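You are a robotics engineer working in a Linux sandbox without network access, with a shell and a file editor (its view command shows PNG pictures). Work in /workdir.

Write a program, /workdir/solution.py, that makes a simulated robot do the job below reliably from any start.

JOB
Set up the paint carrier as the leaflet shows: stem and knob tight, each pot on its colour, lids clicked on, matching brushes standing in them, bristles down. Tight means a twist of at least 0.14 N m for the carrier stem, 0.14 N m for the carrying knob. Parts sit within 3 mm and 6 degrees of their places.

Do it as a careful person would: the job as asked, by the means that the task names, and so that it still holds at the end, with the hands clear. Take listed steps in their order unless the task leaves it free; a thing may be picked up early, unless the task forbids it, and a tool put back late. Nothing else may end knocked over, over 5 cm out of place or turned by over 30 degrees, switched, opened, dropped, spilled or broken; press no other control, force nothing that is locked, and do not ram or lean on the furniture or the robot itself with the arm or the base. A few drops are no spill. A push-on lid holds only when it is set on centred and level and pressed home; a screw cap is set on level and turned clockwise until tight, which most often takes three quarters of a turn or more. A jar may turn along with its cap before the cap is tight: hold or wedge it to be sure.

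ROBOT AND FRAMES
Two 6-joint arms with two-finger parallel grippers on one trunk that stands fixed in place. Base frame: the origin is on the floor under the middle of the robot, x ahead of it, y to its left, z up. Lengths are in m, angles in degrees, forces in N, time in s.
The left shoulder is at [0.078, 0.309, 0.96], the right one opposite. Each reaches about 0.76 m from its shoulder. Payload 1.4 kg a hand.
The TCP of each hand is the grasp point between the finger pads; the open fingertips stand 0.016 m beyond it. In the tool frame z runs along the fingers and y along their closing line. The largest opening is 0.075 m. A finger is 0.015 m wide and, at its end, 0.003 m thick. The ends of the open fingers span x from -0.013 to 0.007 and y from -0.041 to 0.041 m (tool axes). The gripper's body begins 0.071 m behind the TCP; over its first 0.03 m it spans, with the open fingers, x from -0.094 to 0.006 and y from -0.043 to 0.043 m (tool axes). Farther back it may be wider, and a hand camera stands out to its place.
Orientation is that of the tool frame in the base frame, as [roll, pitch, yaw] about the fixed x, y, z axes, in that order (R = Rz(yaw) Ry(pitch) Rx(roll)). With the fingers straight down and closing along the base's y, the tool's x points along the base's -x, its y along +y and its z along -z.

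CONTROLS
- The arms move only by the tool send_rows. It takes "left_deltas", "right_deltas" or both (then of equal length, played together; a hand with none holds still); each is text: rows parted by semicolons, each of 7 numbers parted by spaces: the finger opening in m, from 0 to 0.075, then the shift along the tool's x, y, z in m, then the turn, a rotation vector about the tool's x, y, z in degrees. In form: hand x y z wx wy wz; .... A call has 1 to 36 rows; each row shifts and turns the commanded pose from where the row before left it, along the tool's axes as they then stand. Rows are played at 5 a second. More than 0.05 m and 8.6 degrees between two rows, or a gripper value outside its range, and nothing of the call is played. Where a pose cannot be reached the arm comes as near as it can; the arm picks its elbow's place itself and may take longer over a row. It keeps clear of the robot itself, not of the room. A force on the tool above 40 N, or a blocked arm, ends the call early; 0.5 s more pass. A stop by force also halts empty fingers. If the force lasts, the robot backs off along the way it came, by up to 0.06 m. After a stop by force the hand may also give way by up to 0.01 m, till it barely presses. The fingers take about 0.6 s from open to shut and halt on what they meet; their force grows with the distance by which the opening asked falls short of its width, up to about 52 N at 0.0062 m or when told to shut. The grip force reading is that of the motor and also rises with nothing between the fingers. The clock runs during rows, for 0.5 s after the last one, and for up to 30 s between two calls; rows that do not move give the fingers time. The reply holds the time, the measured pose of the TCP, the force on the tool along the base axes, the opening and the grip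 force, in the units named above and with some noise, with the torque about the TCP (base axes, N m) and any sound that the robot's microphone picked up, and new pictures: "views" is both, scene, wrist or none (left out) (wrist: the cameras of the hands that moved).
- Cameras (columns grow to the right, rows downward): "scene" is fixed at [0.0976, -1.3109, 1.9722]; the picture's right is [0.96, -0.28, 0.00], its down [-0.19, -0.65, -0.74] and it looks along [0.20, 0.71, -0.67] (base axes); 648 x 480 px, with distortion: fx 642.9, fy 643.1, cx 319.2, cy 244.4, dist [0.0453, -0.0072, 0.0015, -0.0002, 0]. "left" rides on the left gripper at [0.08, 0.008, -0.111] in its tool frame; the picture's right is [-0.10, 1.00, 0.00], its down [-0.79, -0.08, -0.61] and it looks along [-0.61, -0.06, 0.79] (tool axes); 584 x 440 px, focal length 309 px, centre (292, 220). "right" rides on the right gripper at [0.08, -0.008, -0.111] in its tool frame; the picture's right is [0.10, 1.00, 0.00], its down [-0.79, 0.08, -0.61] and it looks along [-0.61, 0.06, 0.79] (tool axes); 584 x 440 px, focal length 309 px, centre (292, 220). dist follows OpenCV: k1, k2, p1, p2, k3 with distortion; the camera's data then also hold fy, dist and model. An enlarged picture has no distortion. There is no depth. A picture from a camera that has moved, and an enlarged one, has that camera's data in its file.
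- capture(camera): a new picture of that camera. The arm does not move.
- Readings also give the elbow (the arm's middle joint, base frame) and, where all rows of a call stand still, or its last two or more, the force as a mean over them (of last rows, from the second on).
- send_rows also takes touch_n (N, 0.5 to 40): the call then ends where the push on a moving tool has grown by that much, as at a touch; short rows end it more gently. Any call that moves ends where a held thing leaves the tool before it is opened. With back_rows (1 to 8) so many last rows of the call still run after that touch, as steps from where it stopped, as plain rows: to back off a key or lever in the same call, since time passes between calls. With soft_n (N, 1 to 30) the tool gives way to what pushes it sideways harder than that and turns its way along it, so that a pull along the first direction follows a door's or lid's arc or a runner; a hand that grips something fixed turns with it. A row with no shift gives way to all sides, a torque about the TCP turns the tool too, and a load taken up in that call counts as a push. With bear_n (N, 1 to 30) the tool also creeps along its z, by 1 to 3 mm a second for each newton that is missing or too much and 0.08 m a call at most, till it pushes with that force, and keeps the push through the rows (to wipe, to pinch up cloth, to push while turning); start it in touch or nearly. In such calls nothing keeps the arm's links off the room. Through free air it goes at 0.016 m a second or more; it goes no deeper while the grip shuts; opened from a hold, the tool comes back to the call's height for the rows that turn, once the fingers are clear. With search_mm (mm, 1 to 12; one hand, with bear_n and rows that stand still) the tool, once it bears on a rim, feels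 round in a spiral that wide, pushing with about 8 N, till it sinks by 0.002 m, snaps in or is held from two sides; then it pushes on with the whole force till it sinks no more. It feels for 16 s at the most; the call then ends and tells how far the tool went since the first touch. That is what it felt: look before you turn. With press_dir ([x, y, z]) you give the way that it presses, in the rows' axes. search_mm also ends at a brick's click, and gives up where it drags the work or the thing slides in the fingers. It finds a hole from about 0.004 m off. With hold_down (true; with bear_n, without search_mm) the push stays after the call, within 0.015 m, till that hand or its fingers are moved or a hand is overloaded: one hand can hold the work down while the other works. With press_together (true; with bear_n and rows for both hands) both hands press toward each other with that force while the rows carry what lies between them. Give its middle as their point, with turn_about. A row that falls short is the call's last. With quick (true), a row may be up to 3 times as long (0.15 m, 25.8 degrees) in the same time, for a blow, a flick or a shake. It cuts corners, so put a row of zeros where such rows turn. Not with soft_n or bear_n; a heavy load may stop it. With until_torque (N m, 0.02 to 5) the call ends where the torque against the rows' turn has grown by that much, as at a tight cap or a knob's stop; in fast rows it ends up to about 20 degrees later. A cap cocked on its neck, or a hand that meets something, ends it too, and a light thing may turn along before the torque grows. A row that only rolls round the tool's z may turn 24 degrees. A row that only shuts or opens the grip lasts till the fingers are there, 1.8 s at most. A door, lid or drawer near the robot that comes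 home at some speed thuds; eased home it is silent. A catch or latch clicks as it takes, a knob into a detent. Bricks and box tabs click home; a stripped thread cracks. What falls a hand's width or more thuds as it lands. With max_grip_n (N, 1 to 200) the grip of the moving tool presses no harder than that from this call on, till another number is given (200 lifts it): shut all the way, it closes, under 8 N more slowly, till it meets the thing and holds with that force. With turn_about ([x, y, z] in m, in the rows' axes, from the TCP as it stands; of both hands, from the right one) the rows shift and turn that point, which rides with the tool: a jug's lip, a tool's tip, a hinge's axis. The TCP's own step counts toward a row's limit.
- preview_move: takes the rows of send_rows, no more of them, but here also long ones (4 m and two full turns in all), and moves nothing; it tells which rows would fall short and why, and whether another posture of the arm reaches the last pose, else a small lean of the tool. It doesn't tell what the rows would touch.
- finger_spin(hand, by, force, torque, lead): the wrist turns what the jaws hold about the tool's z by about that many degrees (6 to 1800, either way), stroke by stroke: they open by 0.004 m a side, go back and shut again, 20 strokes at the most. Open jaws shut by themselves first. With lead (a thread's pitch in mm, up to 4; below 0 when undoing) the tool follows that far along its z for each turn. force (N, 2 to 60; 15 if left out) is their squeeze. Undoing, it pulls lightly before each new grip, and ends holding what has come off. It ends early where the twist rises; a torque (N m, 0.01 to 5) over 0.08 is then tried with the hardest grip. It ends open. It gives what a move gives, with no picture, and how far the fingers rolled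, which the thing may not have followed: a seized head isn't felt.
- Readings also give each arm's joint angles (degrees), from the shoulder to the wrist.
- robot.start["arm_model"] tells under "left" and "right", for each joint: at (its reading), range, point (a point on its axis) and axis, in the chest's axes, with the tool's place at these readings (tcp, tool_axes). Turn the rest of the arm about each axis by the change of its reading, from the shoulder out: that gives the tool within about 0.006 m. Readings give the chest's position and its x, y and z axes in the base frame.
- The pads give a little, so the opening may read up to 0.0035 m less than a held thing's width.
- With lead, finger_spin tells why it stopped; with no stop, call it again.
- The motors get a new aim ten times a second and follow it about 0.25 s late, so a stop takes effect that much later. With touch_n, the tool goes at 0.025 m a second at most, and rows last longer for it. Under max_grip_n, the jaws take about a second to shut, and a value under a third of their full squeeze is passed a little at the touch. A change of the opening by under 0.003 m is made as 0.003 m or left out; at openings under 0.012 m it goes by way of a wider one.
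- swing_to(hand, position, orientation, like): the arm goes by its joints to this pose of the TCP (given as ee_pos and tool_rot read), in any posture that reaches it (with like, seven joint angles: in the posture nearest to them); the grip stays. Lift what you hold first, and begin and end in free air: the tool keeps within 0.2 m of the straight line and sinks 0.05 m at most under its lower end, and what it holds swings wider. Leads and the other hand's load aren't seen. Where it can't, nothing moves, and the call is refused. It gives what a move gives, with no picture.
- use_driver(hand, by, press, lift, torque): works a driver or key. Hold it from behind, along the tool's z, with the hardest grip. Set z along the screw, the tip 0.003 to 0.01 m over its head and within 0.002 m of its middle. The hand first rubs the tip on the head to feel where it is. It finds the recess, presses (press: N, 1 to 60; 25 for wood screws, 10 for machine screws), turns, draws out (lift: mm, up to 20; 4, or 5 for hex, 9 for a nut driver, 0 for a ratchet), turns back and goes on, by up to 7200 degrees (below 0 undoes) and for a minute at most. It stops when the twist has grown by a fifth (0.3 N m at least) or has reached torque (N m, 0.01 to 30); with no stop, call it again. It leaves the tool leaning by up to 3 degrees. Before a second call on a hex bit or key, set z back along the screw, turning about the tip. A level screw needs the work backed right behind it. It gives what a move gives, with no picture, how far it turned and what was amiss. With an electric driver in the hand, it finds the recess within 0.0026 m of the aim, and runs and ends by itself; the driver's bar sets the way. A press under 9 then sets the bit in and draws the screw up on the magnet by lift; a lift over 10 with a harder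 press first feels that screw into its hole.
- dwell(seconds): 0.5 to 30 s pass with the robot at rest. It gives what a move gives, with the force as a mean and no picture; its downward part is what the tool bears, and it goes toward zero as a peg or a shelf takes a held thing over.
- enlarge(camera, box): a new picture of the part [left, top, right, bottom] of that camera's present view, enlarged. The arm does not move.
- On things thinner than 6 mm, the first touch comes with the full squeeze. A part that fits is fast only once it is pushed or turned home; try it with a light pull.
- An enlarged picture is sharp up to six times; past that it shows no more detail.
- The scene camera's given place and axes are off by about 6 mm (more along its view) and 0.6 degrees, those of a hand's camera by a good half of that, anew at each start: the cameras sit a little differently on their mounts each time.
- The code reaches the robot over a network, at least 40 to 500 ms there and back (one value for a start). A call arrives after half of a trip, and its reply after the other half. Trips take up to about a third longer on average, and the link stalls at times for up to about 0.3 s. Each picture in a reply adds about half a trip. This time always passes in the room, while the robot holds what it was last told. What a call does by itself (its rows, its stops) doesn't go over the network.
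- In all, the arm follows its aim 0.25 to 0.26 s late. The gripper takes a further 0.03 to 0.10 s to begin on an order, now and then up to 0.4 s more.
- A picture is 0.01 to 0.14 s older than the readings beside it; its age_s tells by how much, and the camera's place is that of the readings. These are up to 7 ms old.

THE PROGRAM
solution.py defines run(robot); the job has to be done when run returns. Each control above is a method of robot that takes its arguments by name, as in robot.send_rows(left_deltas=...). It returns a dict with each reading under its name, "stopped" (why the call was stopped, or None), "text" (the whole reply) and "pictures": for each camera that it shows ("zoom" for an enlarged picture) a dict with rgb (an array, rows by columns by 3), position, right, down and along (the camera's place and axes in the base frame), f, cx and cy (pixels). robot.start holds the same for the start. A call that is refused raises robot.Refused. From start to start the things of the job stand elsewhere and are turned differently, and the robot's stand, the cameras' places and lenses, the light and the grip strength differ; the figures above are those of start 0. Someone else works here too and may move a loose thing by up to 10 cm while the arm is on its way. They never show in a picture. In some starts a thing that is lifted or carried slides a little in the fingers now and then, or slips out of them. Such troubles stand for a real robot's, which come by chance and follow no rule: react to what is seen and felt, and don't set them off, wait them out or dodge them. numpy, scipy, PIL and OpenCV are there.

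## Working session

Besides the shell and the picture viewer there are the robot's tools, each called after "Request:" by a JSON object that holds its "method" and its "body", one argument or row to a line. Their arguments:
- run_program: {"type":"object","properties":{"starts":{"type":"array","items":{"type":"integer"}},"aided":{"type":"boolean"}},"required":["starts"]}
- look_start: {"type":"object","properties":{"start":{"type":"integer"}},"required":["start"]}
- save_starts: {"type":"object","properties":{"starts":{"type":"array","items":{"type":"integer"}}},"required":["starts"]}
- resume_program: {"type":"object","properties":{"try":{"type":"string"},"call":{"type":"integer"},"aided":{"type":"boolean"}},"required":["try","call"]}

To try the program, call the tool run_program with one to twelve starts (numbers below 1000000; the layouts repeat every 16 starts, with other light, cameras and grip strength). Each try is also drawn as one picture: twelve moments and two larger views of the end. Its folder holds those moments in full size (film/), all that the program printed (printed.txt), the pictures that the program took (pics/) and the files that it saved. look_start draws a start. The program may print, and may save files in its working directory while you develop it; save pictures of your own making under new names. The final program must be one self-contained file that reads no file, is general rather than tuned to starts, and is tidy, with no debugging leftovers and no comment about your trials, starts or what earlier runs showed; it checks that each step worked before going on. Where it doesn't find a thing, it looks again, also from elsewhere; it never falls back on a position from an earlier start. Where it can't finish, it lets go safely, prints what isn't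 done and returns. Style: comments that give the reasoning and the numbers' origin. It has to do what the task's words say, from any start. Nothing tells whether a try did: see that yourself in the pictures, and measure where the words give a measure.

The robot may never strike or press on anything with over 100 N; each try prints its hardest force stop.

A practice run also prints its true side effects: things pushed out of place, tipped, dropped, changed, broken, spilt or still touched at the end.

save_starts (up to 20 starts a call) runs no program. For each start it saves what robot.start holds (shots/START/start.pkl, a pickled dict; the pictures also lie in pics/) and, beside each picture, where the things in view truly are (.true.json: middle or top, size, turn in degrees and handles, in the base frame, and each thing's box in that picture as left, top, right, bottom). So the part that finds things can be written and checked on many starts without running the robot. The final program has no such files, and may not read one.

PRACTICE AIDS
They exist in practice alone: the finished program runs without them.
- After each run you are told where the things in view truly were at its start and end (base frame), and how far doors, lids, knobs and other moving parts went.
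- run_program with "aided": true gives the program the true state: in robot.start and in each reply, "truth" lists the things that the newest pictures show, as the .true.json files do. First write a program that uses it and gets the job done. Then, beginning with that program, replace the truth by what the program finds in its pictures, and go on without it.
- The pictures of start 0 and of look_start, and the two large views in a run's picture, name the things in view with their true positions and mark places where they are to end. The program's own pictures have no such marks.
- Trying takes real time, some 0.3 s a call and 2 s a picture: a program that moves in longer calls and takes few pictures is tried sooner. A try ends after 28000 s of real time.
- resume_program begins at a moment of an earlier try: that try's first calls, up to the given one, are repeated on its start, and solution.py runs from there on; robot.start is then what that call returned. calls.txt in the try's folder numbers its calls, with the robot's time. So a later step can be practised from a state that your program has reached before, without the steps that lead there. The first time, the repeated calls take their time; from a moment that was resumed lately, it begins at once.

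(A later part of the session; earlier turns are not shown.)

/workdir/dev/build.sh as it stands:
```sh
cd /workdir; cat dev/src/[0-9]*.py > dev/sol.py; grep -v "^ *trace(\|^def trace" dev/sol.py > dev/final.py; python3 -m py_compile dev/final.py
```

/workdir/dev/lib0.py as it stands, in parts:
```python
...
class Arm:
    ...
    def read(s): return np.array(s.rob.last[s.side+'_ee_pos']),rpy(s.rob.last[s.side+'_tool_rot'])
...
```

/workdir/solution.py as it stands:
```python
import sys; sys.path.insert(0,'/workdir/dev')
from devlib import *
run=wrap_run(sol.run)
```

```bash
cd /workdir; sh dev/build.sh; cp dev/final.py solution.py; wc solution.py; grep -n -i "trace\|open(\|pickle\|truth\|import " solution.py; awk 'length>120' solution.py | wc -l; python -c "import ast;ast.parse(open('solution.py').read())"
```

```text
  2529  16281 131108 solution.py
10:import collections
11:import copy
12:import itertools
14:import cv2
15:import numpy as np
16:from scipy.linalg import block_diag
17:from scipy.optimize import linear_sum_assignment
18:from scipy.spatial.distance import cdist
19:from scipy.spatial.transform import Rotation
1156:    # ---- from readings to the truth; errors may be a stack of the filter's unknowns -------
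0
```

Request:
{"method": "run_program", "body": {
  "starts": [233,234,235,236,237,238,239,240,241,242,243,244]
}}

```text
start 233: the program ran to its end; ended at 1760 s after 1004 calls; force stops 0; side effects: none; picture: runs/046_start233/film.png
truly, at the start (base frame, m): carrier base middle [0.472, 0.01, 0.761], turned -79.0 degrees; red pot middle [0.561, 0.381, 0.771], turned 160.0 degrees; red stubby brush middle [0.545, -0.255, 0.756], turned -86.0 degrees; yellow pot middle [0.478, 0.221, 0.771], turned -92.0 degrees; yellow stubby brush middle [0.552, -0.351, 0.756], turned -86.0 degrees; green pot middle [0.7, 0.312, 0.767], turned 50.0 degrees; green stubby brush middle [0.542, -0.208, 0.756], turned -86.0 degrees; blue pot middle [0.484, 0.393, 0.771], turned -92.0 degrees; blue stubby brush middle [0.549, -0.303, 0.756], turned -86.0 degrees; purple pot middle [0.56, 0.207, 0.771], turned -7.0 degrees; purple stubby brush middle [0.556, -0.399, 0.756], turned -86.0 degrees; funnel lid middle [0.379, 0.397, 0.752], turned 88.0 degrees; funnel lid middle [0.376, 0.311, 0.752], turned 88.0 degrees; funnel lid middle [0.373, 0.225, 0.752], turned 88.0 degrees; funnel lid middle [0.382, -0.229, 0.752], turned 94.0 degrees; funnel lid middle [0.364, -0.32, 0.752], turned -53.0 degrees
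truly, at the end (base frame, m): carrier base middle [0.475, 0.025, 0.761], turned -36.0 degrees; red pot middle [0.436, -0.03, 0.779], turned 158.0 degrees; red stubby brush middle [0.436, -0.03, 0.824], turned 104.0 degrees; yellow pot middle [0.516, -0.03, 0.779], turned -108.0 degrees; yellow stubby brush middle [0.515, -0.03, 0.824], turned -176.0 degrees; green pot middle [0.54, 0.046, 0.779], turned -153.0 degrees; green stubby brush middle [0.541, 0.047, 0.824], turned -16.0 degrees; blue pot middle [0.476, 0.093, 0.779], turned -36.0 degrees; blue stubby brush middle [0.476, 0.092, 0.824], turned -16.0 degrees; purple pot middle [0.411, 0.046, 0.779], turned -20.0 degrees; purple stubby brush middle [0.411, 0.046, 0.824], turned 114.0 degrees; funnel lid middle [0.516, -0.03, 0.801], turned -161.0 degrees; funnel lid middle [0.436, -0.03, 0.801], turned -66.0 degrees; funnel lid middle [0.411, 0.046, 0.801], turned -123.0 degrees; funnel lid middle [0.54, 0.046, 0.801], turned -85.0 degrees; funnel lid middle [0.476, 0.093, 0.801], turned -137.0 degrees
The carrier is set up.

start 234: the program ran to its end; ended at 1841 s after 911 calls; force stops 0; side effects: none; picture: runs/046_start234/film.png
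truly, at the start (base frame, m): carrier base middle [0.489, -0.061, 0.761], turned -176.0 degrees; red pot middle [0.599, 0.336, 0.771], turned -90.0 degrees; red stubby brush middle [0.564, -0.318, 0.756], turned -98.0 degrees; yellow pot middle [0.494, 0.165, 0.771], turned -90.0 degrees; yellow stubby brush middle [0.551, -0.413, 0.756], turned -98.0 degrees; green pot middle [0.554, 0.257, 0.771], turned 24.0 degrees; green stubby brush middle [0.571, -0.271, 0.756], turned -98.0 degrees; blue pot middle [0.494, 0.337, 0.771], turned -90.0 degrees; blue stubby brush middle [0.558, -0.366, 0.756], turned -98.0 degrees; purple pot middle [0.609, 0.179, 0.771], turned -78.0 degrees; purple stubby brush middle [0.545, -0.461, 0.756], turned -98.0 degrees; funnel lid middle [0.389, 0.337, 0.752], turned 90.0 degrees; funnel lid middle [0.389, 0.251, 0.752], turned 90.0 degrees; funnel lid middle [0.389, 0.165, 0.752], turned 90.0 degrees; funnel lid middle [0.41, -0.259, 0.752], turned 82.0 degrees; funnel lid middle [0.376, -0.345, 0.752], turned 96.0 degrees
truly, at the end (base frame, m): carrier base middle [0.48, -0.045, 0.761], turned 75.0 degrees; red pot middle [0.546, -0.063, 0.779], turned 87.0 degrees; red stubby brush middle [0.546, -0.061, 0.824], turned -174.0 degrees; yellow pot middle [0.518, 0.012, 0.779], turned 160.0 degrees; yellow stubby brush middle [0.518, 0.012, 0.824], turned -5.0 degrees; green pot middle [0.438, 0.008, 0.779], turned -63.0 degrees; green stubby brush middle [0.438, 0.008, 0.824], turned -14.0 degrees; blue pot middle [0.417, -0.07, 0.779], turned 162.0 degrees; blue stubby brush middle [0.417, -0.07, 0.824], turned 135.0 degrees; purple pot middle [0.484, -0.113, 0.779], turned 30.0 degrees; purple stubby brush middle [0.484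, -0.113, 0.824], turned 126.0 degrees; funnel lid middle [0.484, -0.113, 0.801], turned -178.0 degrees; funnel lid middle [0.417, -0.07, 0.801], turned 126.0 degrees; funnel lid middle [0.438, 0.008, 0.801], turned 57.0 degrees; funnel lid middle [0.546, -0.063, 0.801], turned -115.0 degrees; funnel lid middle [0.518, 0.012, 0.801], turned -156.0 degrees
The carrier is set up.

start 235: the program ran to its end; ended at 1772 s after 954 calls; force stops 0; side effects: none; picture: runs/046_start235/film.png
truly, at the start (base frame, m): carrier base middle [0.498, -0.008, 0.761], turned -105.0 degrees; red pot middle [0.558, 0.402, 0.771], turned 105.0 degrees; red stubby brush middle [0.554, -0.254, 0.756], turned -88.0 degrees; yellow pot middle [0.493, 0.231, 0.771], turned -89.0 degrees; yellow stubby brush middle [0.557, -0.35, 0.756], turned -88.0 degrees; green pot middle [0.562, 0.286, 0.771], turned -159.0 degrees; green stubby brush middle [0.552, -0.206, 0.756], turned -88.0 degrees; blue pot middle [0.489, 0.403, 0.771], turned -89.0 degrees; blue stubby brush middle [0.555, -0.302, 0.756], turned -88.0 degrees; purple pot middle [0.566, 0.21, 0.771], turned 14.0 degrees; purple stubby brush middle [0.559, -0.398, 0.756], turned -88.0 degrees; funnel lid middle [0.384, 0.4, 0.752], turned 91.0 degrees; funnel lid middle [0.386, 0.314, 0.752], turned 91.0 degrees; funnel lid middle [0.388, 0.229, 0.752], turned 91.0 degrees; funnel lid middle [0.391, -0.222, 0.752], turned 92.0 degrees; funnel lid middle [0.395, -0.308, 0.752], turned 92.0 degrees
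truly, at the end (base frame, m): carrier base middle [0.493, 0.021, 0.761], turned -178.0 degrees; red pot middle [0.491, 0.09, 0.779], turned 16.0 degrees; red stubby brush middle [0.491, 0.09, 0.824], turned -17.0 degrees; yellow pot middle [0.428, 0.04, 0.779], turned -128.0 degrees; yellow stubby brush middle [0.428, 0.04, 0.824], turned 113.0 degrees; green pot middle [0.455, -0.035, 0.779], turned -108.0 degrees; green stubby brush middle [0.455, -0.035, 0.824], turned 109.0 degrees; blue pot middle [0.535, -0.032, 0.779], turned -120.0 degrees; blue stubby brush middle [0.534, -0.032, 0.824], turned -178.0 degrees; purple pot middle [0.557, 0.045, 0.779], turned 37.0 degrees; purple stubby brush middle [0.557, 0.045, 0.824], turned -7.0 degrees; funnel lid middle [0.491, 0.09, 0.801], turned -16.0 degrees; funnel lid middle [0.428, 0.04, 0.801], turned 73.0 degrees; funnel lid middle [0.455, -0.035, 0.801], turned 160.0 degrees; funnel lid middle [0.557, 0.045, 0.801], turned -120.0 degrees; funnel lid middle [0.535, -0.032, 0.801], turned -128.0 degrees
The carrier is set up.

start 236: the program ran to its end; ended at 1805 s after 992 calls; force stops 0; side effects: none; picture: runs/046_start236/film.png
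truly, at the start (base frame, m): carrier base middle [0.513, -0.118, 0.761], turned 18.0 degrees; red pot middle [0.563, 0.273, 0.771], turned -158.0 degrees; red stubby brush middle [0.558, -0.375, 0.756], turned -93.0 degrees; yellow pot middle [0.483, 0.098, 0.771], turned -91.0 degrees; yellow stubby brush middle [0.553, -0.471, 0.756], turned -93.0 degrees; green pot middle [0.559, 0.127, 0.771], turned 38.0 degrees; green stubby brush middle [0.56, -0.327, 0.756], turned -93.0 degrees; blue pot middle [0.485, 0.27, 0.771], turned -91.0 degrees; blue stubby brush middle [0.555, -0.423, 0.756], turned -93.0 degrees; purple pot middle [0.709, 0.206, 0.767], turned 53.0 degrees; purple stubby brush middle [0.55, -0.519, 0.756], turned -93.0 degrees; funnel lid middle [0.38, 0.271, 0.752], turned 89.0 degrees; funnel lid middle [0.379, 0.185, 0.752], turned 89.0 degrees; funnel lid middle [0.378, 0.099, 0.752], turned 89.0 degrees; funnel lid middle [0.399, -0.329, 0.752], turned 87.0 degrees; funnel lid middle [0.425, -0.429, 0.752], turned -166.0 degrees
truly, at the end (base frame, m): carrier base middle [0.498, -0.102, 0.761], turned 1.0 degrees; red pot middle [0.499, -0.17, 0.779], turned -66.0 degrees; red stubby brush middle [0.499, -0.17, 0.824], turned 166.0 degrees; yellow pot middle [0.563, -0.122, 0.779], turned 7.0 degrees; yellow stubby brush middle [0.563, -0.121, 0.824], turned -179.0 degrees; green pot middle [0.537, -0.046, 0.779], turned -74.0 degrees; green stubby brush middle [0.538, -0.045, 0.824], turned 51.0 degrees; blue pot middle [0.457, -0.047, 0.779], turned -147.0 degrees; blue stubby brush middle [0.458, -0.048, 0.824], turned 31.0 degrees; purple pot middle [0.433, -0.124, 0.779], turned 24.0 degrees; purple stubby brush middle [0.433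, -0.124, 0.824], turned 162.0 degrees; funnel lid middle [0.563, -0.122, 0.801], turned -84.0 degrees; funnel lid middle [0.537, -0.046, 0.801], turned -36.0 degrees; funnel lid middle [0.499, -0.17, 0.801], turned -17.0 degrees; funnel lid middle [0.433, -0.124, 0.801], turned -18.0 degrees; funnel lid middle [0.457, -0.047, 0.801], turned 168.0 degrees
Setback: the fingers shut to 0.0433 m, which is not the knob's width
Setback: the fingers shut to 0.0433 m, which is not the knob's width
Setback: the fingers shut to 0.0437 m, which is not the knob's width
Setback: the fingers shut to 0.0437 m, which is not the knob's width
Setback: a straight move lies outside the right arm's range
The carrier is set up.

start 237: the program ran to its end; ended at 1454 s after 883 calls; force stops 0; side effects: none; picture: runs/046_start237/film.png
truly, at the start (base frame, m): carrier base middle [0.398, -0.038, 0.761], turned -94.0 degrees; red pot middle [0.591, 0.38, 0.767], turned 136.0 degrees; red stubby brush middle [0.462, -0.264, 0.756], turned -87.0 degrees; yellow pot middle [0.375, 0.216, 0.771], turned -89.0 degrees; yellow stubby brush middle [0.466, -0.36, 0.756], turned -87.0 degrees; green pot middle [0.488, 0.303, 0.771], turned 46.0 degrees; green stubby brush middle [0.459, -0.216, 0.756], turned -87.0 degrees; blue pot middle [0.371, 0.388, 0.771], turned -89.0 degrees; blue stubby brush middle [0.464, -0.312, 0.756], turned -87.0 degrees; purple pot middle [0.48, 0.218, 0.771], turned -89.0 degrees; purple stubby brush middle [0.469, -0.408, 0.756], turned -87.0 degrees; funnel lid middle [0.266, 0.385, 0.752], turned 91.0 degrees; funnel lid middle [0.268, 0.299, 0.752], turned 91.0 degrees; funnel lid middle [0.27, 0.213, 0.752], turned 91.0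 degrees; funnel lid middle [0.299, -0.234, 0.752], turned 93.0 degrees; funnel lid middle [0.272, -0.315, 0.752], turned -150.0 degrees
truly, at the end (base frame, m): carrier base middle [0.395, -0.034, 0.761], turned 87.0 degrees; red pot middle [0.463, -0.037, 0.779], turned -55.0 degrees; red stubby brush middle [0.462, -0.037, 0.824], turned -162.0 degrees; yellow pot middle [0.419, 0.03, 0.779], turned -47.0 degrees; yellow stubby brush middle [0.419, 0.03, 0.824], turned 58.0 degrees; green pot middle [0.342, 0.008, 0.779], turned -122.0 degrees; green stubby brush middle [0.343, 0.008, 0.824], turned 127.0 degrees; blue pot middle [0.338, -0.071, 0.779], turned 83.0 degrees; blue stubby brush middle [0.337, -0.071, 0.824], turned 137.0 degrees; purple pot middle [0.413, -0.1, 0.779], turned 162.0 degrees; purple stubby brush middle [0.413, -0.099, 0.824], turned 138.0 degrees; funnel lid middle [0.463, -0.037, 0.801], turned -13.0 degrees; funnel lid middle [0.419, 0.03, 0.801], turned 27.0 degrees; funnel lid middle [0.342, 0.008, 0.801], turned 0.0 degrees; funnel lid middle [0.413, -0.1, 0.801], turned 27.0 degrees; funnel lid middle [0.338, -0.071, 0.801], turned 94.0 degrees
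The carrier is set up.

start 238: the program ran to its end; ended at 1769 s after 874 calls; force stops 0; side effects: none; picture: runs/046_start238/film.png
truly, at the start (base frame, m): carrier base middle [0.367, -0.168, 0.761], turned -77.0 degrees; red pot middle [0.482, 0.241, 0.771], turned 39.0 degrees; red stubby brush middle [0.466, -0.406, 0.756], turned -91.0 degrees; yellow pot middle [0.378, 0.045, 0.771], turned -87.0 degrees; yellow stubby brush middle [0.465, -0.502, 0.756], turned -91.0 degrees; green pot middle [0.478, 0.047, 0.771], turned 45.0 degrees; green stubby brush middle [0.466, -0.358, 0.756], turned -91.0 degrees; blue pot middle [0.368, 0.217, 0.771], turned -87.0 degrees; blue stubby brush middle [0.465, -0.454, 0.756], turned -91.0 degrees; purple stubby brush middle [0.464, -0.55, 0.756], turned -91.0 degrees; funnel lid middle [0.263, 0.211, 0.752], turned 93.0 degrees; funnel lid middle [0.268, 0.125, 0.752], turned 93.0 degrees; funnel lid middle [0.273, 0.039, 0.752], turned 93.0 degrees; funnel lid middle [0.305, -0.367, 0.752], turned 89.0 degrees; funnel lid middle [0.277, -0.447, 0.752], turned -1.0 degrees; carrier stem middle [0.373, 0.131, 0.793], turned 93.0 degrees
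truly, at the end (base frame, m): carrier base middle [0.363, -0.169, 0.761], turned -136.0 degrees; red pot middle [0.316, -0.12, 0.779], turned 6.0 degrees; red stubby brush middle [0.317, -0.12, 0.824], turned 35.0 degrees; yellow pot middle [0.302, -0.199, 0.779], turned 108.0 degrees; yellow stubby brush middle [0.303, -0.199, 0.824], turned -176.0 degrees; green pot middle [0.373, -0.236, 0.779], turned 164.0 degrees; green stubby brush middle [0.373, -0.236, 0.824], turned -175.0 degrees; blue pot middle [0.431, -0.181, 0.779], turned 109.0 degrees; blue stubby brush middle [0.431, -0.18, 0.824], turned -175.0 degrees; purple pot middle [0.395, -0.109, 0.779], turned 160.0 degrees; purple stubby brush middle [0.394, -0.109, 0.824], turned 45.0 degrees; funnel lid middle [0.316, -0.12, 0.801], turned 102.0 degrees; funnel lid middle [0.431, -0.181, 0.801], turned 52.0 degrees; funnel lid middle [0.395, -0.109, 0.801], turned 61.0 degrees; funnel lid middle [0.302, -0.199, 0.801], turned 145.0 degrees; funnel lid middle [0.373, -0.236, 0.801], turned -48.0 degrees
The carrier is set up.

start 239: the program ran to its end; ended at 1655 s after 917 calls; force stops 0; side effects: none; picture: runs/046_start239/film.png
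truly, at the start (base frame, m): carrier base middle [0.426, -0.151, 0.761], turned -88.0 degrees; red pot middle [0.545, 0.226, 0.771], turned -90.0 degrees; red stubby brush middle [0.518, -0.411, 0.756], turned -95.0 degrees; yellow pot middle [0.44, 0.054, 0.771], turned -90.0 degrees; yellow stubby brush middle [0.51, -0.507, 0.756], turned -95.0 degrees; green pot middle [0.712, 0.177, 0.767], turned 43.0 degrees; green stubby brush middle [0.522, -0.363, 0.756], turned -95.0 degrees; blue pot middle [0.44, 0.226, 0.771], turned -90.0 degrees; blue stubby brush middle [0.514, -0.459, 0.756], turned -95.0 degrees; purple pot middle [0.55, 0.102, 0.771], turned 67.0 degrees; purple stubby brush middle [0.506, -0.555, 0.756], turned -95.0 degrees; funnel lid middle [0.335, 0.226, 0.752], turned 90.0 degrees; funnel lid middle [0.335, 0.14, 0.752], turned 90.0 degrees; funnel lid middle [0.335, 0.054, 0.752], turned 90.0 degrees; funnel lid middle [0.361, -0.36, 0.752], turned 85.0 degrees; funnel lid middle [0.354, -0.446, 0.752], turned 85.0 degrees
truly, at the end (base frame, m): carrier base middle [0.423, -0.151, 0.761], turned -148.0 degrees; red pot middle [0.387, -0.094, 0.779], turned -149.0 degrees; red stubby brush middle [0.387, -0.094, 0.824], turned -17.0 degrees; yellow pot middle [0.357, -0.168, 0.779], turned 89.0 degrees; yellow stubby brush middle [0.358, -0.168, 0.824], turned 123.0 degrees; green pot middle [0.419, -0.22, 0.779], turned -69.0 degrees; green stubby brush middle [0.42, -0.219, 0.824], turned 124.0 degrees; blue pot middle [0.486, -0.177, 0.779], turned 121.0 degrees; blue stubby brush middle [0.486, -0.177, 0.824], turned -177.0 degrees; purple pot middle [0.466, -0.099, 0.779], turned -42.0 degrees; purple stubby brush middle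 [0.466, -0.098, 0.824], turned -17.0 degrees; funnel lid middle [0.466, -0.099, 0.801], turned -14.0 degrees; funnel lid middle [0.387, -0.094, 0.801], turned -16.0 degrees; funnel lid middle [0.486, -0.177, 0.801], turned -24.0 degrees; funnel lid middle [0.357, -0.168, 0.801], turned 101.0 degrees; funnel lid middle [0.419, -0.22, 0.801], turned 57.0 degrees
The carrier is set up.

start 240: the program ran to its end; ended at 1779 s after 922 calls; force stops 0; side effects: none; picture: runs/046_start240/film.png
truly, at the start (base frame, m): carrier base middle [0.454, -0.054, 0.761], turned -156.0 degrees; red pot middle [0.629, 0.321, 0.771], turned 7.0 degrees; red stubby brush middle [0.546, -0.308, 0.756], turned -91.0 degrees; yellow pot middle [0.494, 0.157, 0.771], turned -90.0 degrees; yellow stubby brush middle [0.545, -0.404, 0.756], turned -91.0 degrees; green pot middle [0.599, 0.243, 0.771], turned -90.0 degrees; green stubby brush middle [0.547, -0.26, 0.756], turned -91.0 degrees; blue pot middle [0.494, 0.329, 0.771], turned -90.0 degrees; blue stubby brush middle [0.546, -0.356, 0.756], turned -91.0 degrees; purple pot middle [0.599, 0.157, 0.771], turned -90.0 degrees; purple stubby brush middle [0.544, -0.452, 0.756], turned -91.0 degrees; funnel lid middle [0.389, 0.329, 0.752], turned 90.0 degrees; funnel lid middle [0.389, 0.243, 0.752], turned 90.0 degrees; funnel lid middle [0.389, 0.157, 0.752], turned 90.0 degrees; funnel lid middle [0.386, -0.267, 0.752], turned 89.0 degrees; funnel lid middle [0.425, -0.367, 0.752], turned -161.0 degrees
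truly, at the end (base frame, m): carrier base middle [0.445, -0.044, 0.761], turned -130.0 degrees; red pot middle [0.393, 0.0, 0.779], turned -39.0 degrees; red stubby brush middle [0.393, 0.0, 0.824], turned 100.0 degrees; yellow pot middle [0.387, -0.079, 0.779], turned -172.0 degrees; yellow stubby brush middle [0.388, -0.079, 0.824], turned 100.0 degrees; green pot middle [0.461, -0.11, 0.779], turned 22.0 degrees; green stubby brush middle [0.46, -0.11, 0.824], turned -169.0 degrees; blue pot middle [0.513, -0.048, 0.779], turned -129.0 degrees; blue stubby brush middle [0.513, -0.048, 0.824], turned -40.0 degrees; purple pot middle [0.471, 0.02, 0.779], turned -153.0 degrees; purple stubby brush middle [0.471, 0.02, 0.824], turned -38.0 degrees; funnel lid middle [0.387, -0.079, 0.801], turned -93.0 degrees; funnel lid middle [0.461, -0.11, 0.801], turned -162.0 degrees; funnel lid middle [0.393, 0.0, 0.801], turned -18.0 degrees; funnel lid middle [0.513, -0.048, 0.801], turned -92.0 degrees; funnel lid middle [0.471, 0.02, 0.801], turned -34.0 degrees
The carrier is set up.

start 241: the program ran to its end; ended at 1729 s after 887 calls; force stops 0; side effects: none; picture: runs/046_start241/film.png
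truly, at the start (base frame, m): carrier base middle [0.414, -0.109, 0.761], turned 129.0 degrees; red pot middle [0.56, 0.34, 0.771], turned 179.0 degrees; red stubby brush middle [0.501, -0.362, 0.756], turned -90.0 degrees; yellow pot middle [0.433, 0.142, 0.771], turned -88.0 degrees; yellow stubby brush middle [0.501, -0.458, 0.756], turned -90.0 degrees; green pot middle [0.497, 0.234, 0.771], turned 29.0 degrees; green stubby brush middle [0.501, -0.314, 0.756], turned -90.0 degrees; blue pot middle [0.427, 0.314, 0.771], turned -88.0 degrees; blue stubby brush middle [0.501, -0.41, 0.756], turned -90.0 degrees; purple pot middle [0.513, 0.125, 0.771], turned -12.0 degrees; purple stubby brush middle [0.501, -0.506, 0.756], turned -90.0 degrees; funnel lid middle [0.322, 0.31, 0.752], turned 92.0 degrees; funnel lid middle [0.325, 0.224, 0.752], turned 92.0 degrees; funnel lid middle [0.328, 0.138, 0.752], turned 92.0 degrees; funnel lid middle [0.34, -0.324, 0.752], turned 90.0 degrees; funnel lid middle [0.34, -0.41, 0.752], turned 90.0 degrees
truly, at the end (base frame, m): carrier base middle [0.412, -0.108, 0.761], turned 11.0 degrees; red pot middle [0.424, -0.175, 0.779], turned -22.0 degrees; red stubby brush middle [0.424, -0.174, 0.824], turned 141.0 degrees; yellow pot middle [0.479, -0.117, 0.779], turned 98.0 degrees; yellow stubby brush middle [0.478, -0.117, 0.824], turned -169.0 degrees; green pot middle [0.441, -0.047, 0.779], turned 142.0 degrees; green stubby brush middle [0.441, -0.047, 0.824], turned 11.0 degrees; blue pot middle [0.363, -0.061, 0.779], turned 99.0 degrees; blue stubby brush middle [0.363, -0.062, 0.824], turned 11.0 degrees; purple pot middle [0.352, -0.141, 0.779], turned -73.0 degrees; purple stubby brush middle [0.353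, -0.14, 0.824], turned 151.0 degrees; funnel lid middle [0.363, -0.061, 0.801], turned 44.0 degrees; funnel lid middle [0.441, -0.047, 0.801], turned -14.0 degrees; funnel lid middle [0.352, -0.141, 0.801], turned 55.0 degrees; funnel lid middle [0.424, -0.175, 0.801], turned 52.0 degrees; funnel lid middle [0.479, -0.117, 0.801], turned 135.0 degrees
The carrier is set up.

start 242: the program ran to its end; ended at 1477 s after 929 calls; force stops 0; side effects: none; picture: runs/046_start242/film.png
truly, at the start (base frame, m): carrier base middle [0.471, -0.069, 0.761], turned -83.0 degrees; red pot middle [0.545, 0.326, 0.771], turned -90.0 degrees; red stubby brush middle [0.509, -0.311, 0.756], turned -87.0 degrees; yellow pot middle [0.44, 0.154, 0.771], turned -90.0 degrees; yellow stubby brush middle [0.515, -0.406, 0.756], turned -87.0 degrees; green stubby brush middle [0.507, -0.263, 0.756], turned -87.0 degrees; blue pot middle [0.44, 0.326, 0.771], turned -90.0 degrees; blue stubby brush middle [0.512, -0.359, 0.756], turned -87.0 degrees; purple pot middle [0.661, 0.26, 0.767], turned 161.0 degrees; purple stubby brush middle [0.518, -0.454, 0.756], turned -87.0 degrees; funnel lid middle [0.335, 0.326, 0.752], turned 90.0 degrees; funnel lid middle [0.335, 0.24, 0.752], turned 90.0 degrees; funnel lid middle [0.335, 0.154, 0.752], turned 90.0 degrees; funnel lid middle [0.346, -0.282, 0.752], turned 93.0 degrees; funnel lid middle [0.351, -0.368, 0.752], turned 93.0 degrees; carrier stem middle [0.44, 0.24, 0.793], turned 90.0 degrees
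truly, at the end (base frame, m): carrier base middle [0.47, -0.067, 0.761], turned -140.0 degrees; red pot middle [0.426, -0.015, 0.779], turned -142.0 degrees; red stubby brush middle [0.426, -0.015, 0.824], turned -10.0 degrees; yellow pot middle [0.408, -0.093, 0.779], turned -119.0 degrees; yellow stubby brush middle [0.408, -0.093, 0.824], turned 131.0 degrees; green pot middle [0.475, -0.135, 0.779], turned 102.0 degrees; green stubby brush middle [0.474, -0.135, 0.824], turned 130.0 degrees; blue pot middle [0.536, -0.084, 0.779], turned 106.0 degrees; blue stubby brush middle [0.536, -0.084, 0.824], turned -169.0 degrees; purple pot middle [0.506, -0.009, 0.779], turned 52.0 degrees; purple stubby brush middle [0.506, -0.009, 0.824], turned 1.0 degrees; funnel lid middle [0.506, -0.009, 0.801], turned -31.0 degrees; funnel lid middle [0.536, -0.084, 0.801], turned -47.0 degrees; funnel lid middle [0.426, -0.015, 0.801], turned -10.0 degrees; funnel lid middle [0.475, -0.135, 0.801], turned 30.0 degrees; funnel lid middle [0.408, -0.093, 0.801], turned -18.0 degrees
The carrier is set up.

start 243: the program ran to its end; ended at 1594 s after 980 calls; force stops 0; side effects: none; picture: runs/046_start243/film.png
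truly, at the start (base frame, m): carrier base middle [0.483, -0.004, 0.761], turned -98.0 degrees; red pot middle [0.599, 0.399, 0.771], turned -124.0 degrees; red stubby brush middle [0.565, -0.281, 0.756], turned -97.0 degrees; yellow pot middle [0.478, 0.213, 0.771], turned -87.0 degrees; yellow stubby brush middle [0.553, -0.376, 0.756], turned -97.0 degrees; green pot middle [0.705, 0.302, 0.767], turned 53.0 degrees; green stubby brush middle [0.571, -0.233, 0.756], turned -97.0 degrees; blue pot middle [0.469, 0.385, 0.771], turned -87.0 degrees; blue stubby brush middle [0.559, -0.329, 0.756], turned -97.0 degrees; purple pot middle [0.593, 0.195, 0.771], turned 79.0 degrees; purple stubby brush middle [0.547, -0.424, 0.756], turned -97.0 degrees; funnel lid middle [0.364, 0.379, 0.752], turned 93.0 degrees; funnel lid middle [0.369, 0.293, 0.752], turned 93.0 degrees; funnel lid middle [0.373, 0.207, 0.752], turned 93.0 degrees; funnel lid middle [0.41, -0.223, 0.752], turned 83.0 degrees; funnel lid middle [0.411, -0.304, 0.752], turned 65.0 degrees
truly, at the end (base frame, m): carrier base middle [0.487, 0.02, 0.761], turned -152.0 degrees; red pot middle [0.455, 0.08, 0.779], turned 155.0 degrees; red stubby brush middle [0.455, 0.08, 0.824], turned -1.0 degrees; yellow pot middle [0.421, 0.008, 0.779], turned 85.0 degrees; yellow stubby brush middle [0.421, 0.008, 0.824], turned 138.0 degrees; green pot middle [0.478, -0.047, 0.779], turned 150.0 degrees; green stubby brush middle [0.476, -0.048, 0.824], turned 128.0 degrees; blue pot middle [0.548, -0.01, 0.779], turned -72.0 degrees; blue stubby brush middle [0.548, -0.011, 0.824], turned -172.0 degrees; purple pot middle [0.535, 0.069, 0.779], turned -48.0 degrees; purple stubby brush middle [0.536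, 0.069, 0.824], turned 9.0 degrees; funnel lid middle [0.455, 0.08, 0.801], turned 22.0 degrees; funnel lid middle [0.421, 0.008, 0.801], turned 135.0 degrees; funnel lid middle [0.478, -0.047, 0.801], turned -166.0 degrees; funnel lid middle [0.548, -0.01, 0.801], turned -135.0 degrees; funnel lid middle [0.535, 0.069, 0.801], turned 153.0 degrees
The carrier is set up.

start 244: the program ran to its end; ended at 1480 s after 924 calls; force stops 0; side effects: none; picture: runs/046_start244/film.png
truly, at the start (base frame, m): carrier base middle [0.375, -0.043, 0.761], turned -179.0 degrees; red pot middle [0.448, 0.359, 0.771], turned -89.0 degrees; red stubby brush middle [0.421, -0.309, 0.756], turned -97.0 degrees; yellow pot middle [0.347, 0.185, 0.771], turned -89.0 degrees; yellow stubby brush middle [0.409, -0.404, 0.756], turned -97.0 degrees; green pot middle [0.413, 0.274, 0.771], turned 118.0 degrees; green stubby brush middle [0.426, -0.261, 0.756], turned -97.0 degrees; blue pot middle [0.343, 0.357, 0.771], turned -89.0 degrees; blue stubby brush middle [0.415, -0.356, 0.756], turned -97.0 degrees; purple pot middle [0.421, 0.19, 0.771], turned 161.0 degrees; purple stubby brush middle [0.403, -0.452, 0.756], turned -97.0 degrees; funnel lid middle [0.238, 0.354, 0.752], turned 91.0 degrees; funnel lid middle [0.24, 0.268, 0.752], turned 91.0 degrees; funnel lid middle [0.242, 0.182, 0.752], turned 91.0 degrees; funnel lid middle [0.265, -0.251, 0.752], turned 83.0 degrees; funnel lid middle [0.255, -0.337, 0.752], turned 83.0 degrees
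truly, at the end (base frame, m): carrier base middle [0.371, -0.045, 0.761], turned -77.0 degrees; red pot middle [0.305, -0.06, 0.779], turned 42.0 degrees; red stubby brush middle [0.305, -0.06, 0.824], turned 32.0 degrees; yellow pot middle [0.365, -0.113, 0.779], turned -121.0 degrees; yellow stubby brush middle [0.364, -0.113, 0.824], turned -106.0 degrees; green pot middle [0.434, -0.072, 0.779], turned 59.0 degrees; green stubby brush middle [0.433, -0.071, 0.824], turned -167.0 degrees; blue pot middle [0.416, 0.006, 0.779], turned 1.0 degrees; blue stubby brush middle [0.416, 0.006, 0.824], turned 34.0 degrees; purple pot middle [0.337, 0.013, 0.779], turned -96.0 degrees; purple stubby brush middle [0.337, 0.013, 0.824], turned 33.0 degrees; funnel lid middle [0.416, 0.006, 0.801], turned -100.0 degrees; funnel lid middle [0.365, -0.113, 0.801], turned 7.0 degrees; funnel lid middle [0.434, -0.072, 0.801], turned -45.0 degrees; funnel lid middle [0.337, 0.013, 0.801], turned -29.0 degrees; funnel lid middle [0.305, -0.06, 0.801], turned 25.0 degrees
The carrier is set up.
```

View /workdir/runs/046_start236/film.png

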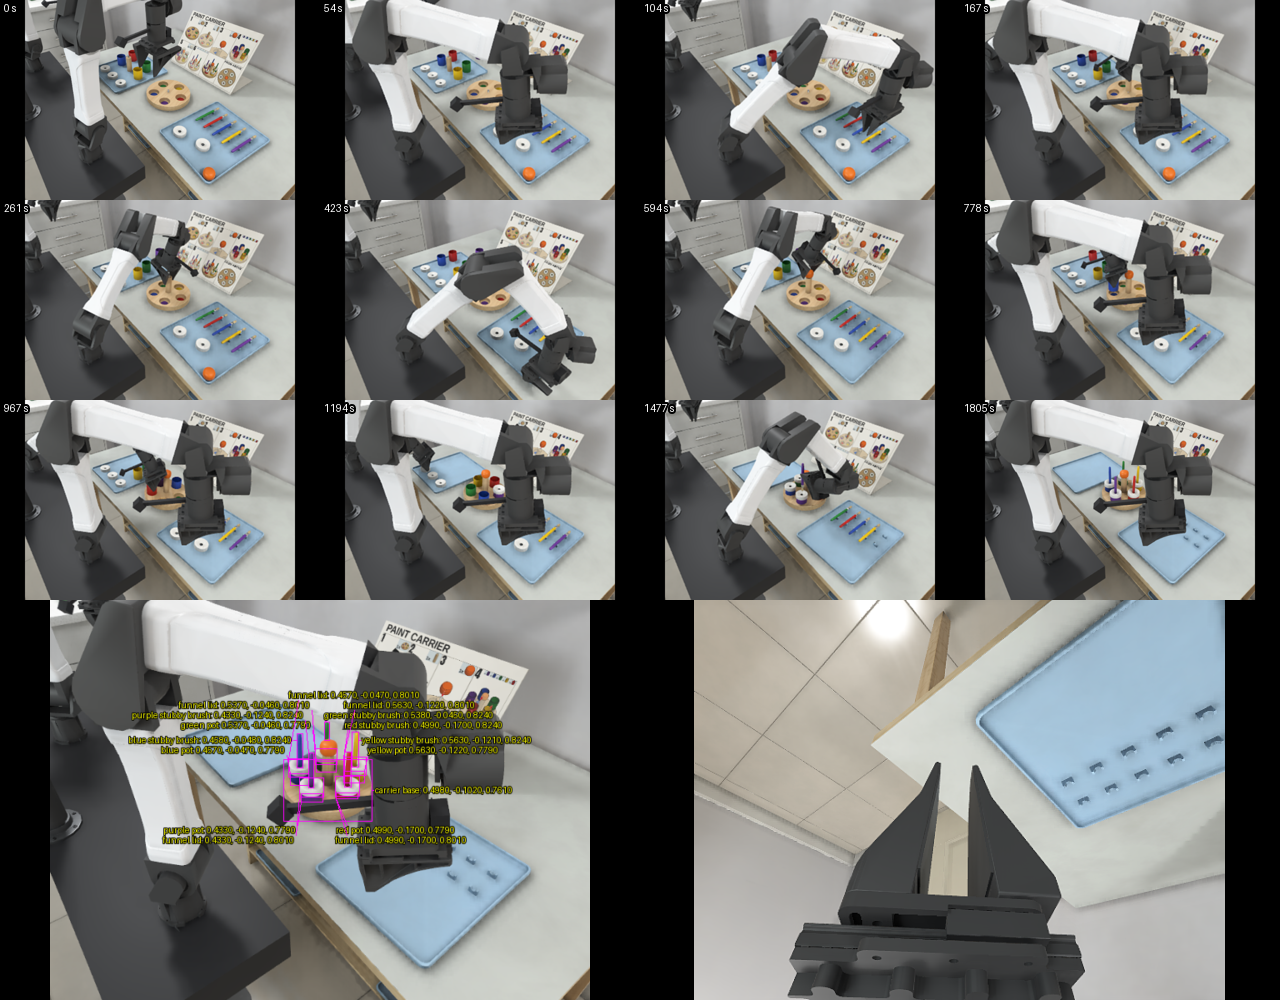

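```bash
cd /workdir; ls runs/046_start236 runs/046_start236/film; ls runs/046_start236/pics | wc -l; head -c 1500 runs/046_start236/calls.txt; grep -n "which is not the" -B25 -A8 solution.py | head -120
```

```text
runs/046_start236:
calls.txt
film
film.png
pics
printed.txt
solution.py

runs/046_start236/film:
00_0s.png
01_54s.png
02_104s.png
03_167s.png
04_261s.png
05_423s.png
06_594s.png
07_778s.png
08_967s.png
09_1194s.png
10_1477s.png
11_1805s.png
668
1 2.7 s send_rows
2 5.4 s send_rows
3 5.7 s capture
4 11.2 s send_rows
5 11.4 s capture
6 14.0 s send_rows
7 14.3 s capture
8 17.9 s send_rows
9 18.1 s capture
10 21.3 s send_rows
11 21.6 s capture
12 24.9 s send_rows
13 25.2 s capture
14 29.3 s send_rows
15 29.6 s capture
16 33.4 s send_rows
17 33.6 s capture
18 35.5 s send_rows
19 35.8 s capture
20 37.7 s send_rows
21 38.0 s capture
22 42.2 s send_rows
23 47.9 s send_rows
24 48.1 s capture
25 50.5 s send_rows
26 50.7 s capture
27 54.2 s send_rows
28 54.5 s capture
29 56.8 s send_rows
30 57.0 s capture
31 63.2 s send_rows
32 63.4 s capture
33 66.4 s send_rows
34 66.7 s capture
35 69.1 s send_rows
36 69.4 s capture
37 72.1 s send_rows
38 72.3 s capture
39 74.3 s send_rows
40 74.5 s capture
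41 76.5 s send_rows
42 76.7 s capture
43 79.8 s send_rows
44 80.0 s capture
45 82.5 s send_rows
46 82.7 s capture
47 84.8 s send_rows
48 85.1 s capture
49 87.7 s send_rows
50 88.0 s capture
51 90.3 s send_rows
52 90.5 s capture
53 93.0 s send_rows
54 93.2 s capture
55 97.6 s send_rows
56 100.6 s send_rows
57 100.8 s capture
58 103.6 s send_rows
59 103.8 s capture
60 106.1 s send_rows
61 106.4 s capture
62 109.2 s send_rows
63 109.5 s capture
64 111.7 s send_rows
65 111.9 s capture
66 114.5 s send_rows
67 114.8 s capture
68 119.8 s send_rows
69 120.1 s capture
70 122.4 s send_rows
71 122.7 s capture
72 125.9 s send_rows
73 126.2 s capture
74 130.2 s send_rows
75 130.5 s capture
76 133.1 s send_rows
77 133.3 s capture
78 136.3 s send_rows
79 1977-        tool, expected = goal(), world.pose_of(part)
1978-        # The fingertips reach up to 0.018 m below the TCP.
1979-        clear = part.skin(expected)[:, 2].max() + 0.018 + HOVER - tool[2, 3]
1980-        rungs = ladder(arm, arm.joints_at(tool))[:1 + round(clear / 0.01)]
1981-        travel(arm, arm.pose_at(rungs[-1]), opening_for(part))
1982-        seen = arm.look(part.skin(expected) if part is landmark else None)
1983-        # A finger may hide the part from here; then its surroundings have to do.
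1984-        if landmark not in seen and (landmark.misses or not seen):
1985-            landmark.misses += 1
1986-            raise Setback(f"the {landmark} is not seen where it was")
1987-        if length(part.skin(world.pose_of(part)) - part.skin(expected)).max() < 0.008:
1988-            break
1989-    local = inverse(expected) @ tool
1990-    arm.correct(raised(world.pose_of(part) @ local, 0.004))
1991-    if landmark not in arm.look() and landmark.misses and not beside_rim(world, part, expected):
1992-        raise Setback(f"the {part} is not seen between the fingers")
1993-    if length(place_of(world.pose_of(part) @ local) - place_of(arm.tool())) > 0.015:
1994-        raise Setback(f"the {part} is not between the fingers")
1995-    arm.settle(world.pose_of(part) @ local, 0.001)
1996-
1997-
1998-def squeeze(arm, part, force):
1999-    """Shut the fingers and check that they meet the part.  The pads give by up to 0.0035 m."""
2000-    arm.set_fingers(0, max_grip_n=force)
2001-    if not -0.0045 < arm.opening - 2 * part.radius < 0.003:
2002:        raise Setback(f"the fingers shut to {arm.opening:.4f} m, which is not the {part}'s width")
2003-
2004-
2005-def picking_pose(arm, part, grip):
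2006-    """Beside a rim there is no room for a finger, so it comes down on the part's flank and rolls it off."""
2007-    ground, tool = arm.world.ground, best_tool_pose(arm, part, part.pose, grip)
2008-    if not beside_rim(arm.world, part, part.pose):
2009-        return tool
2010-    asides = np.outer([1, -1], tool[:3, 1]) * (HANDLING[part.kind].gap + FINGER[0, 2])
```

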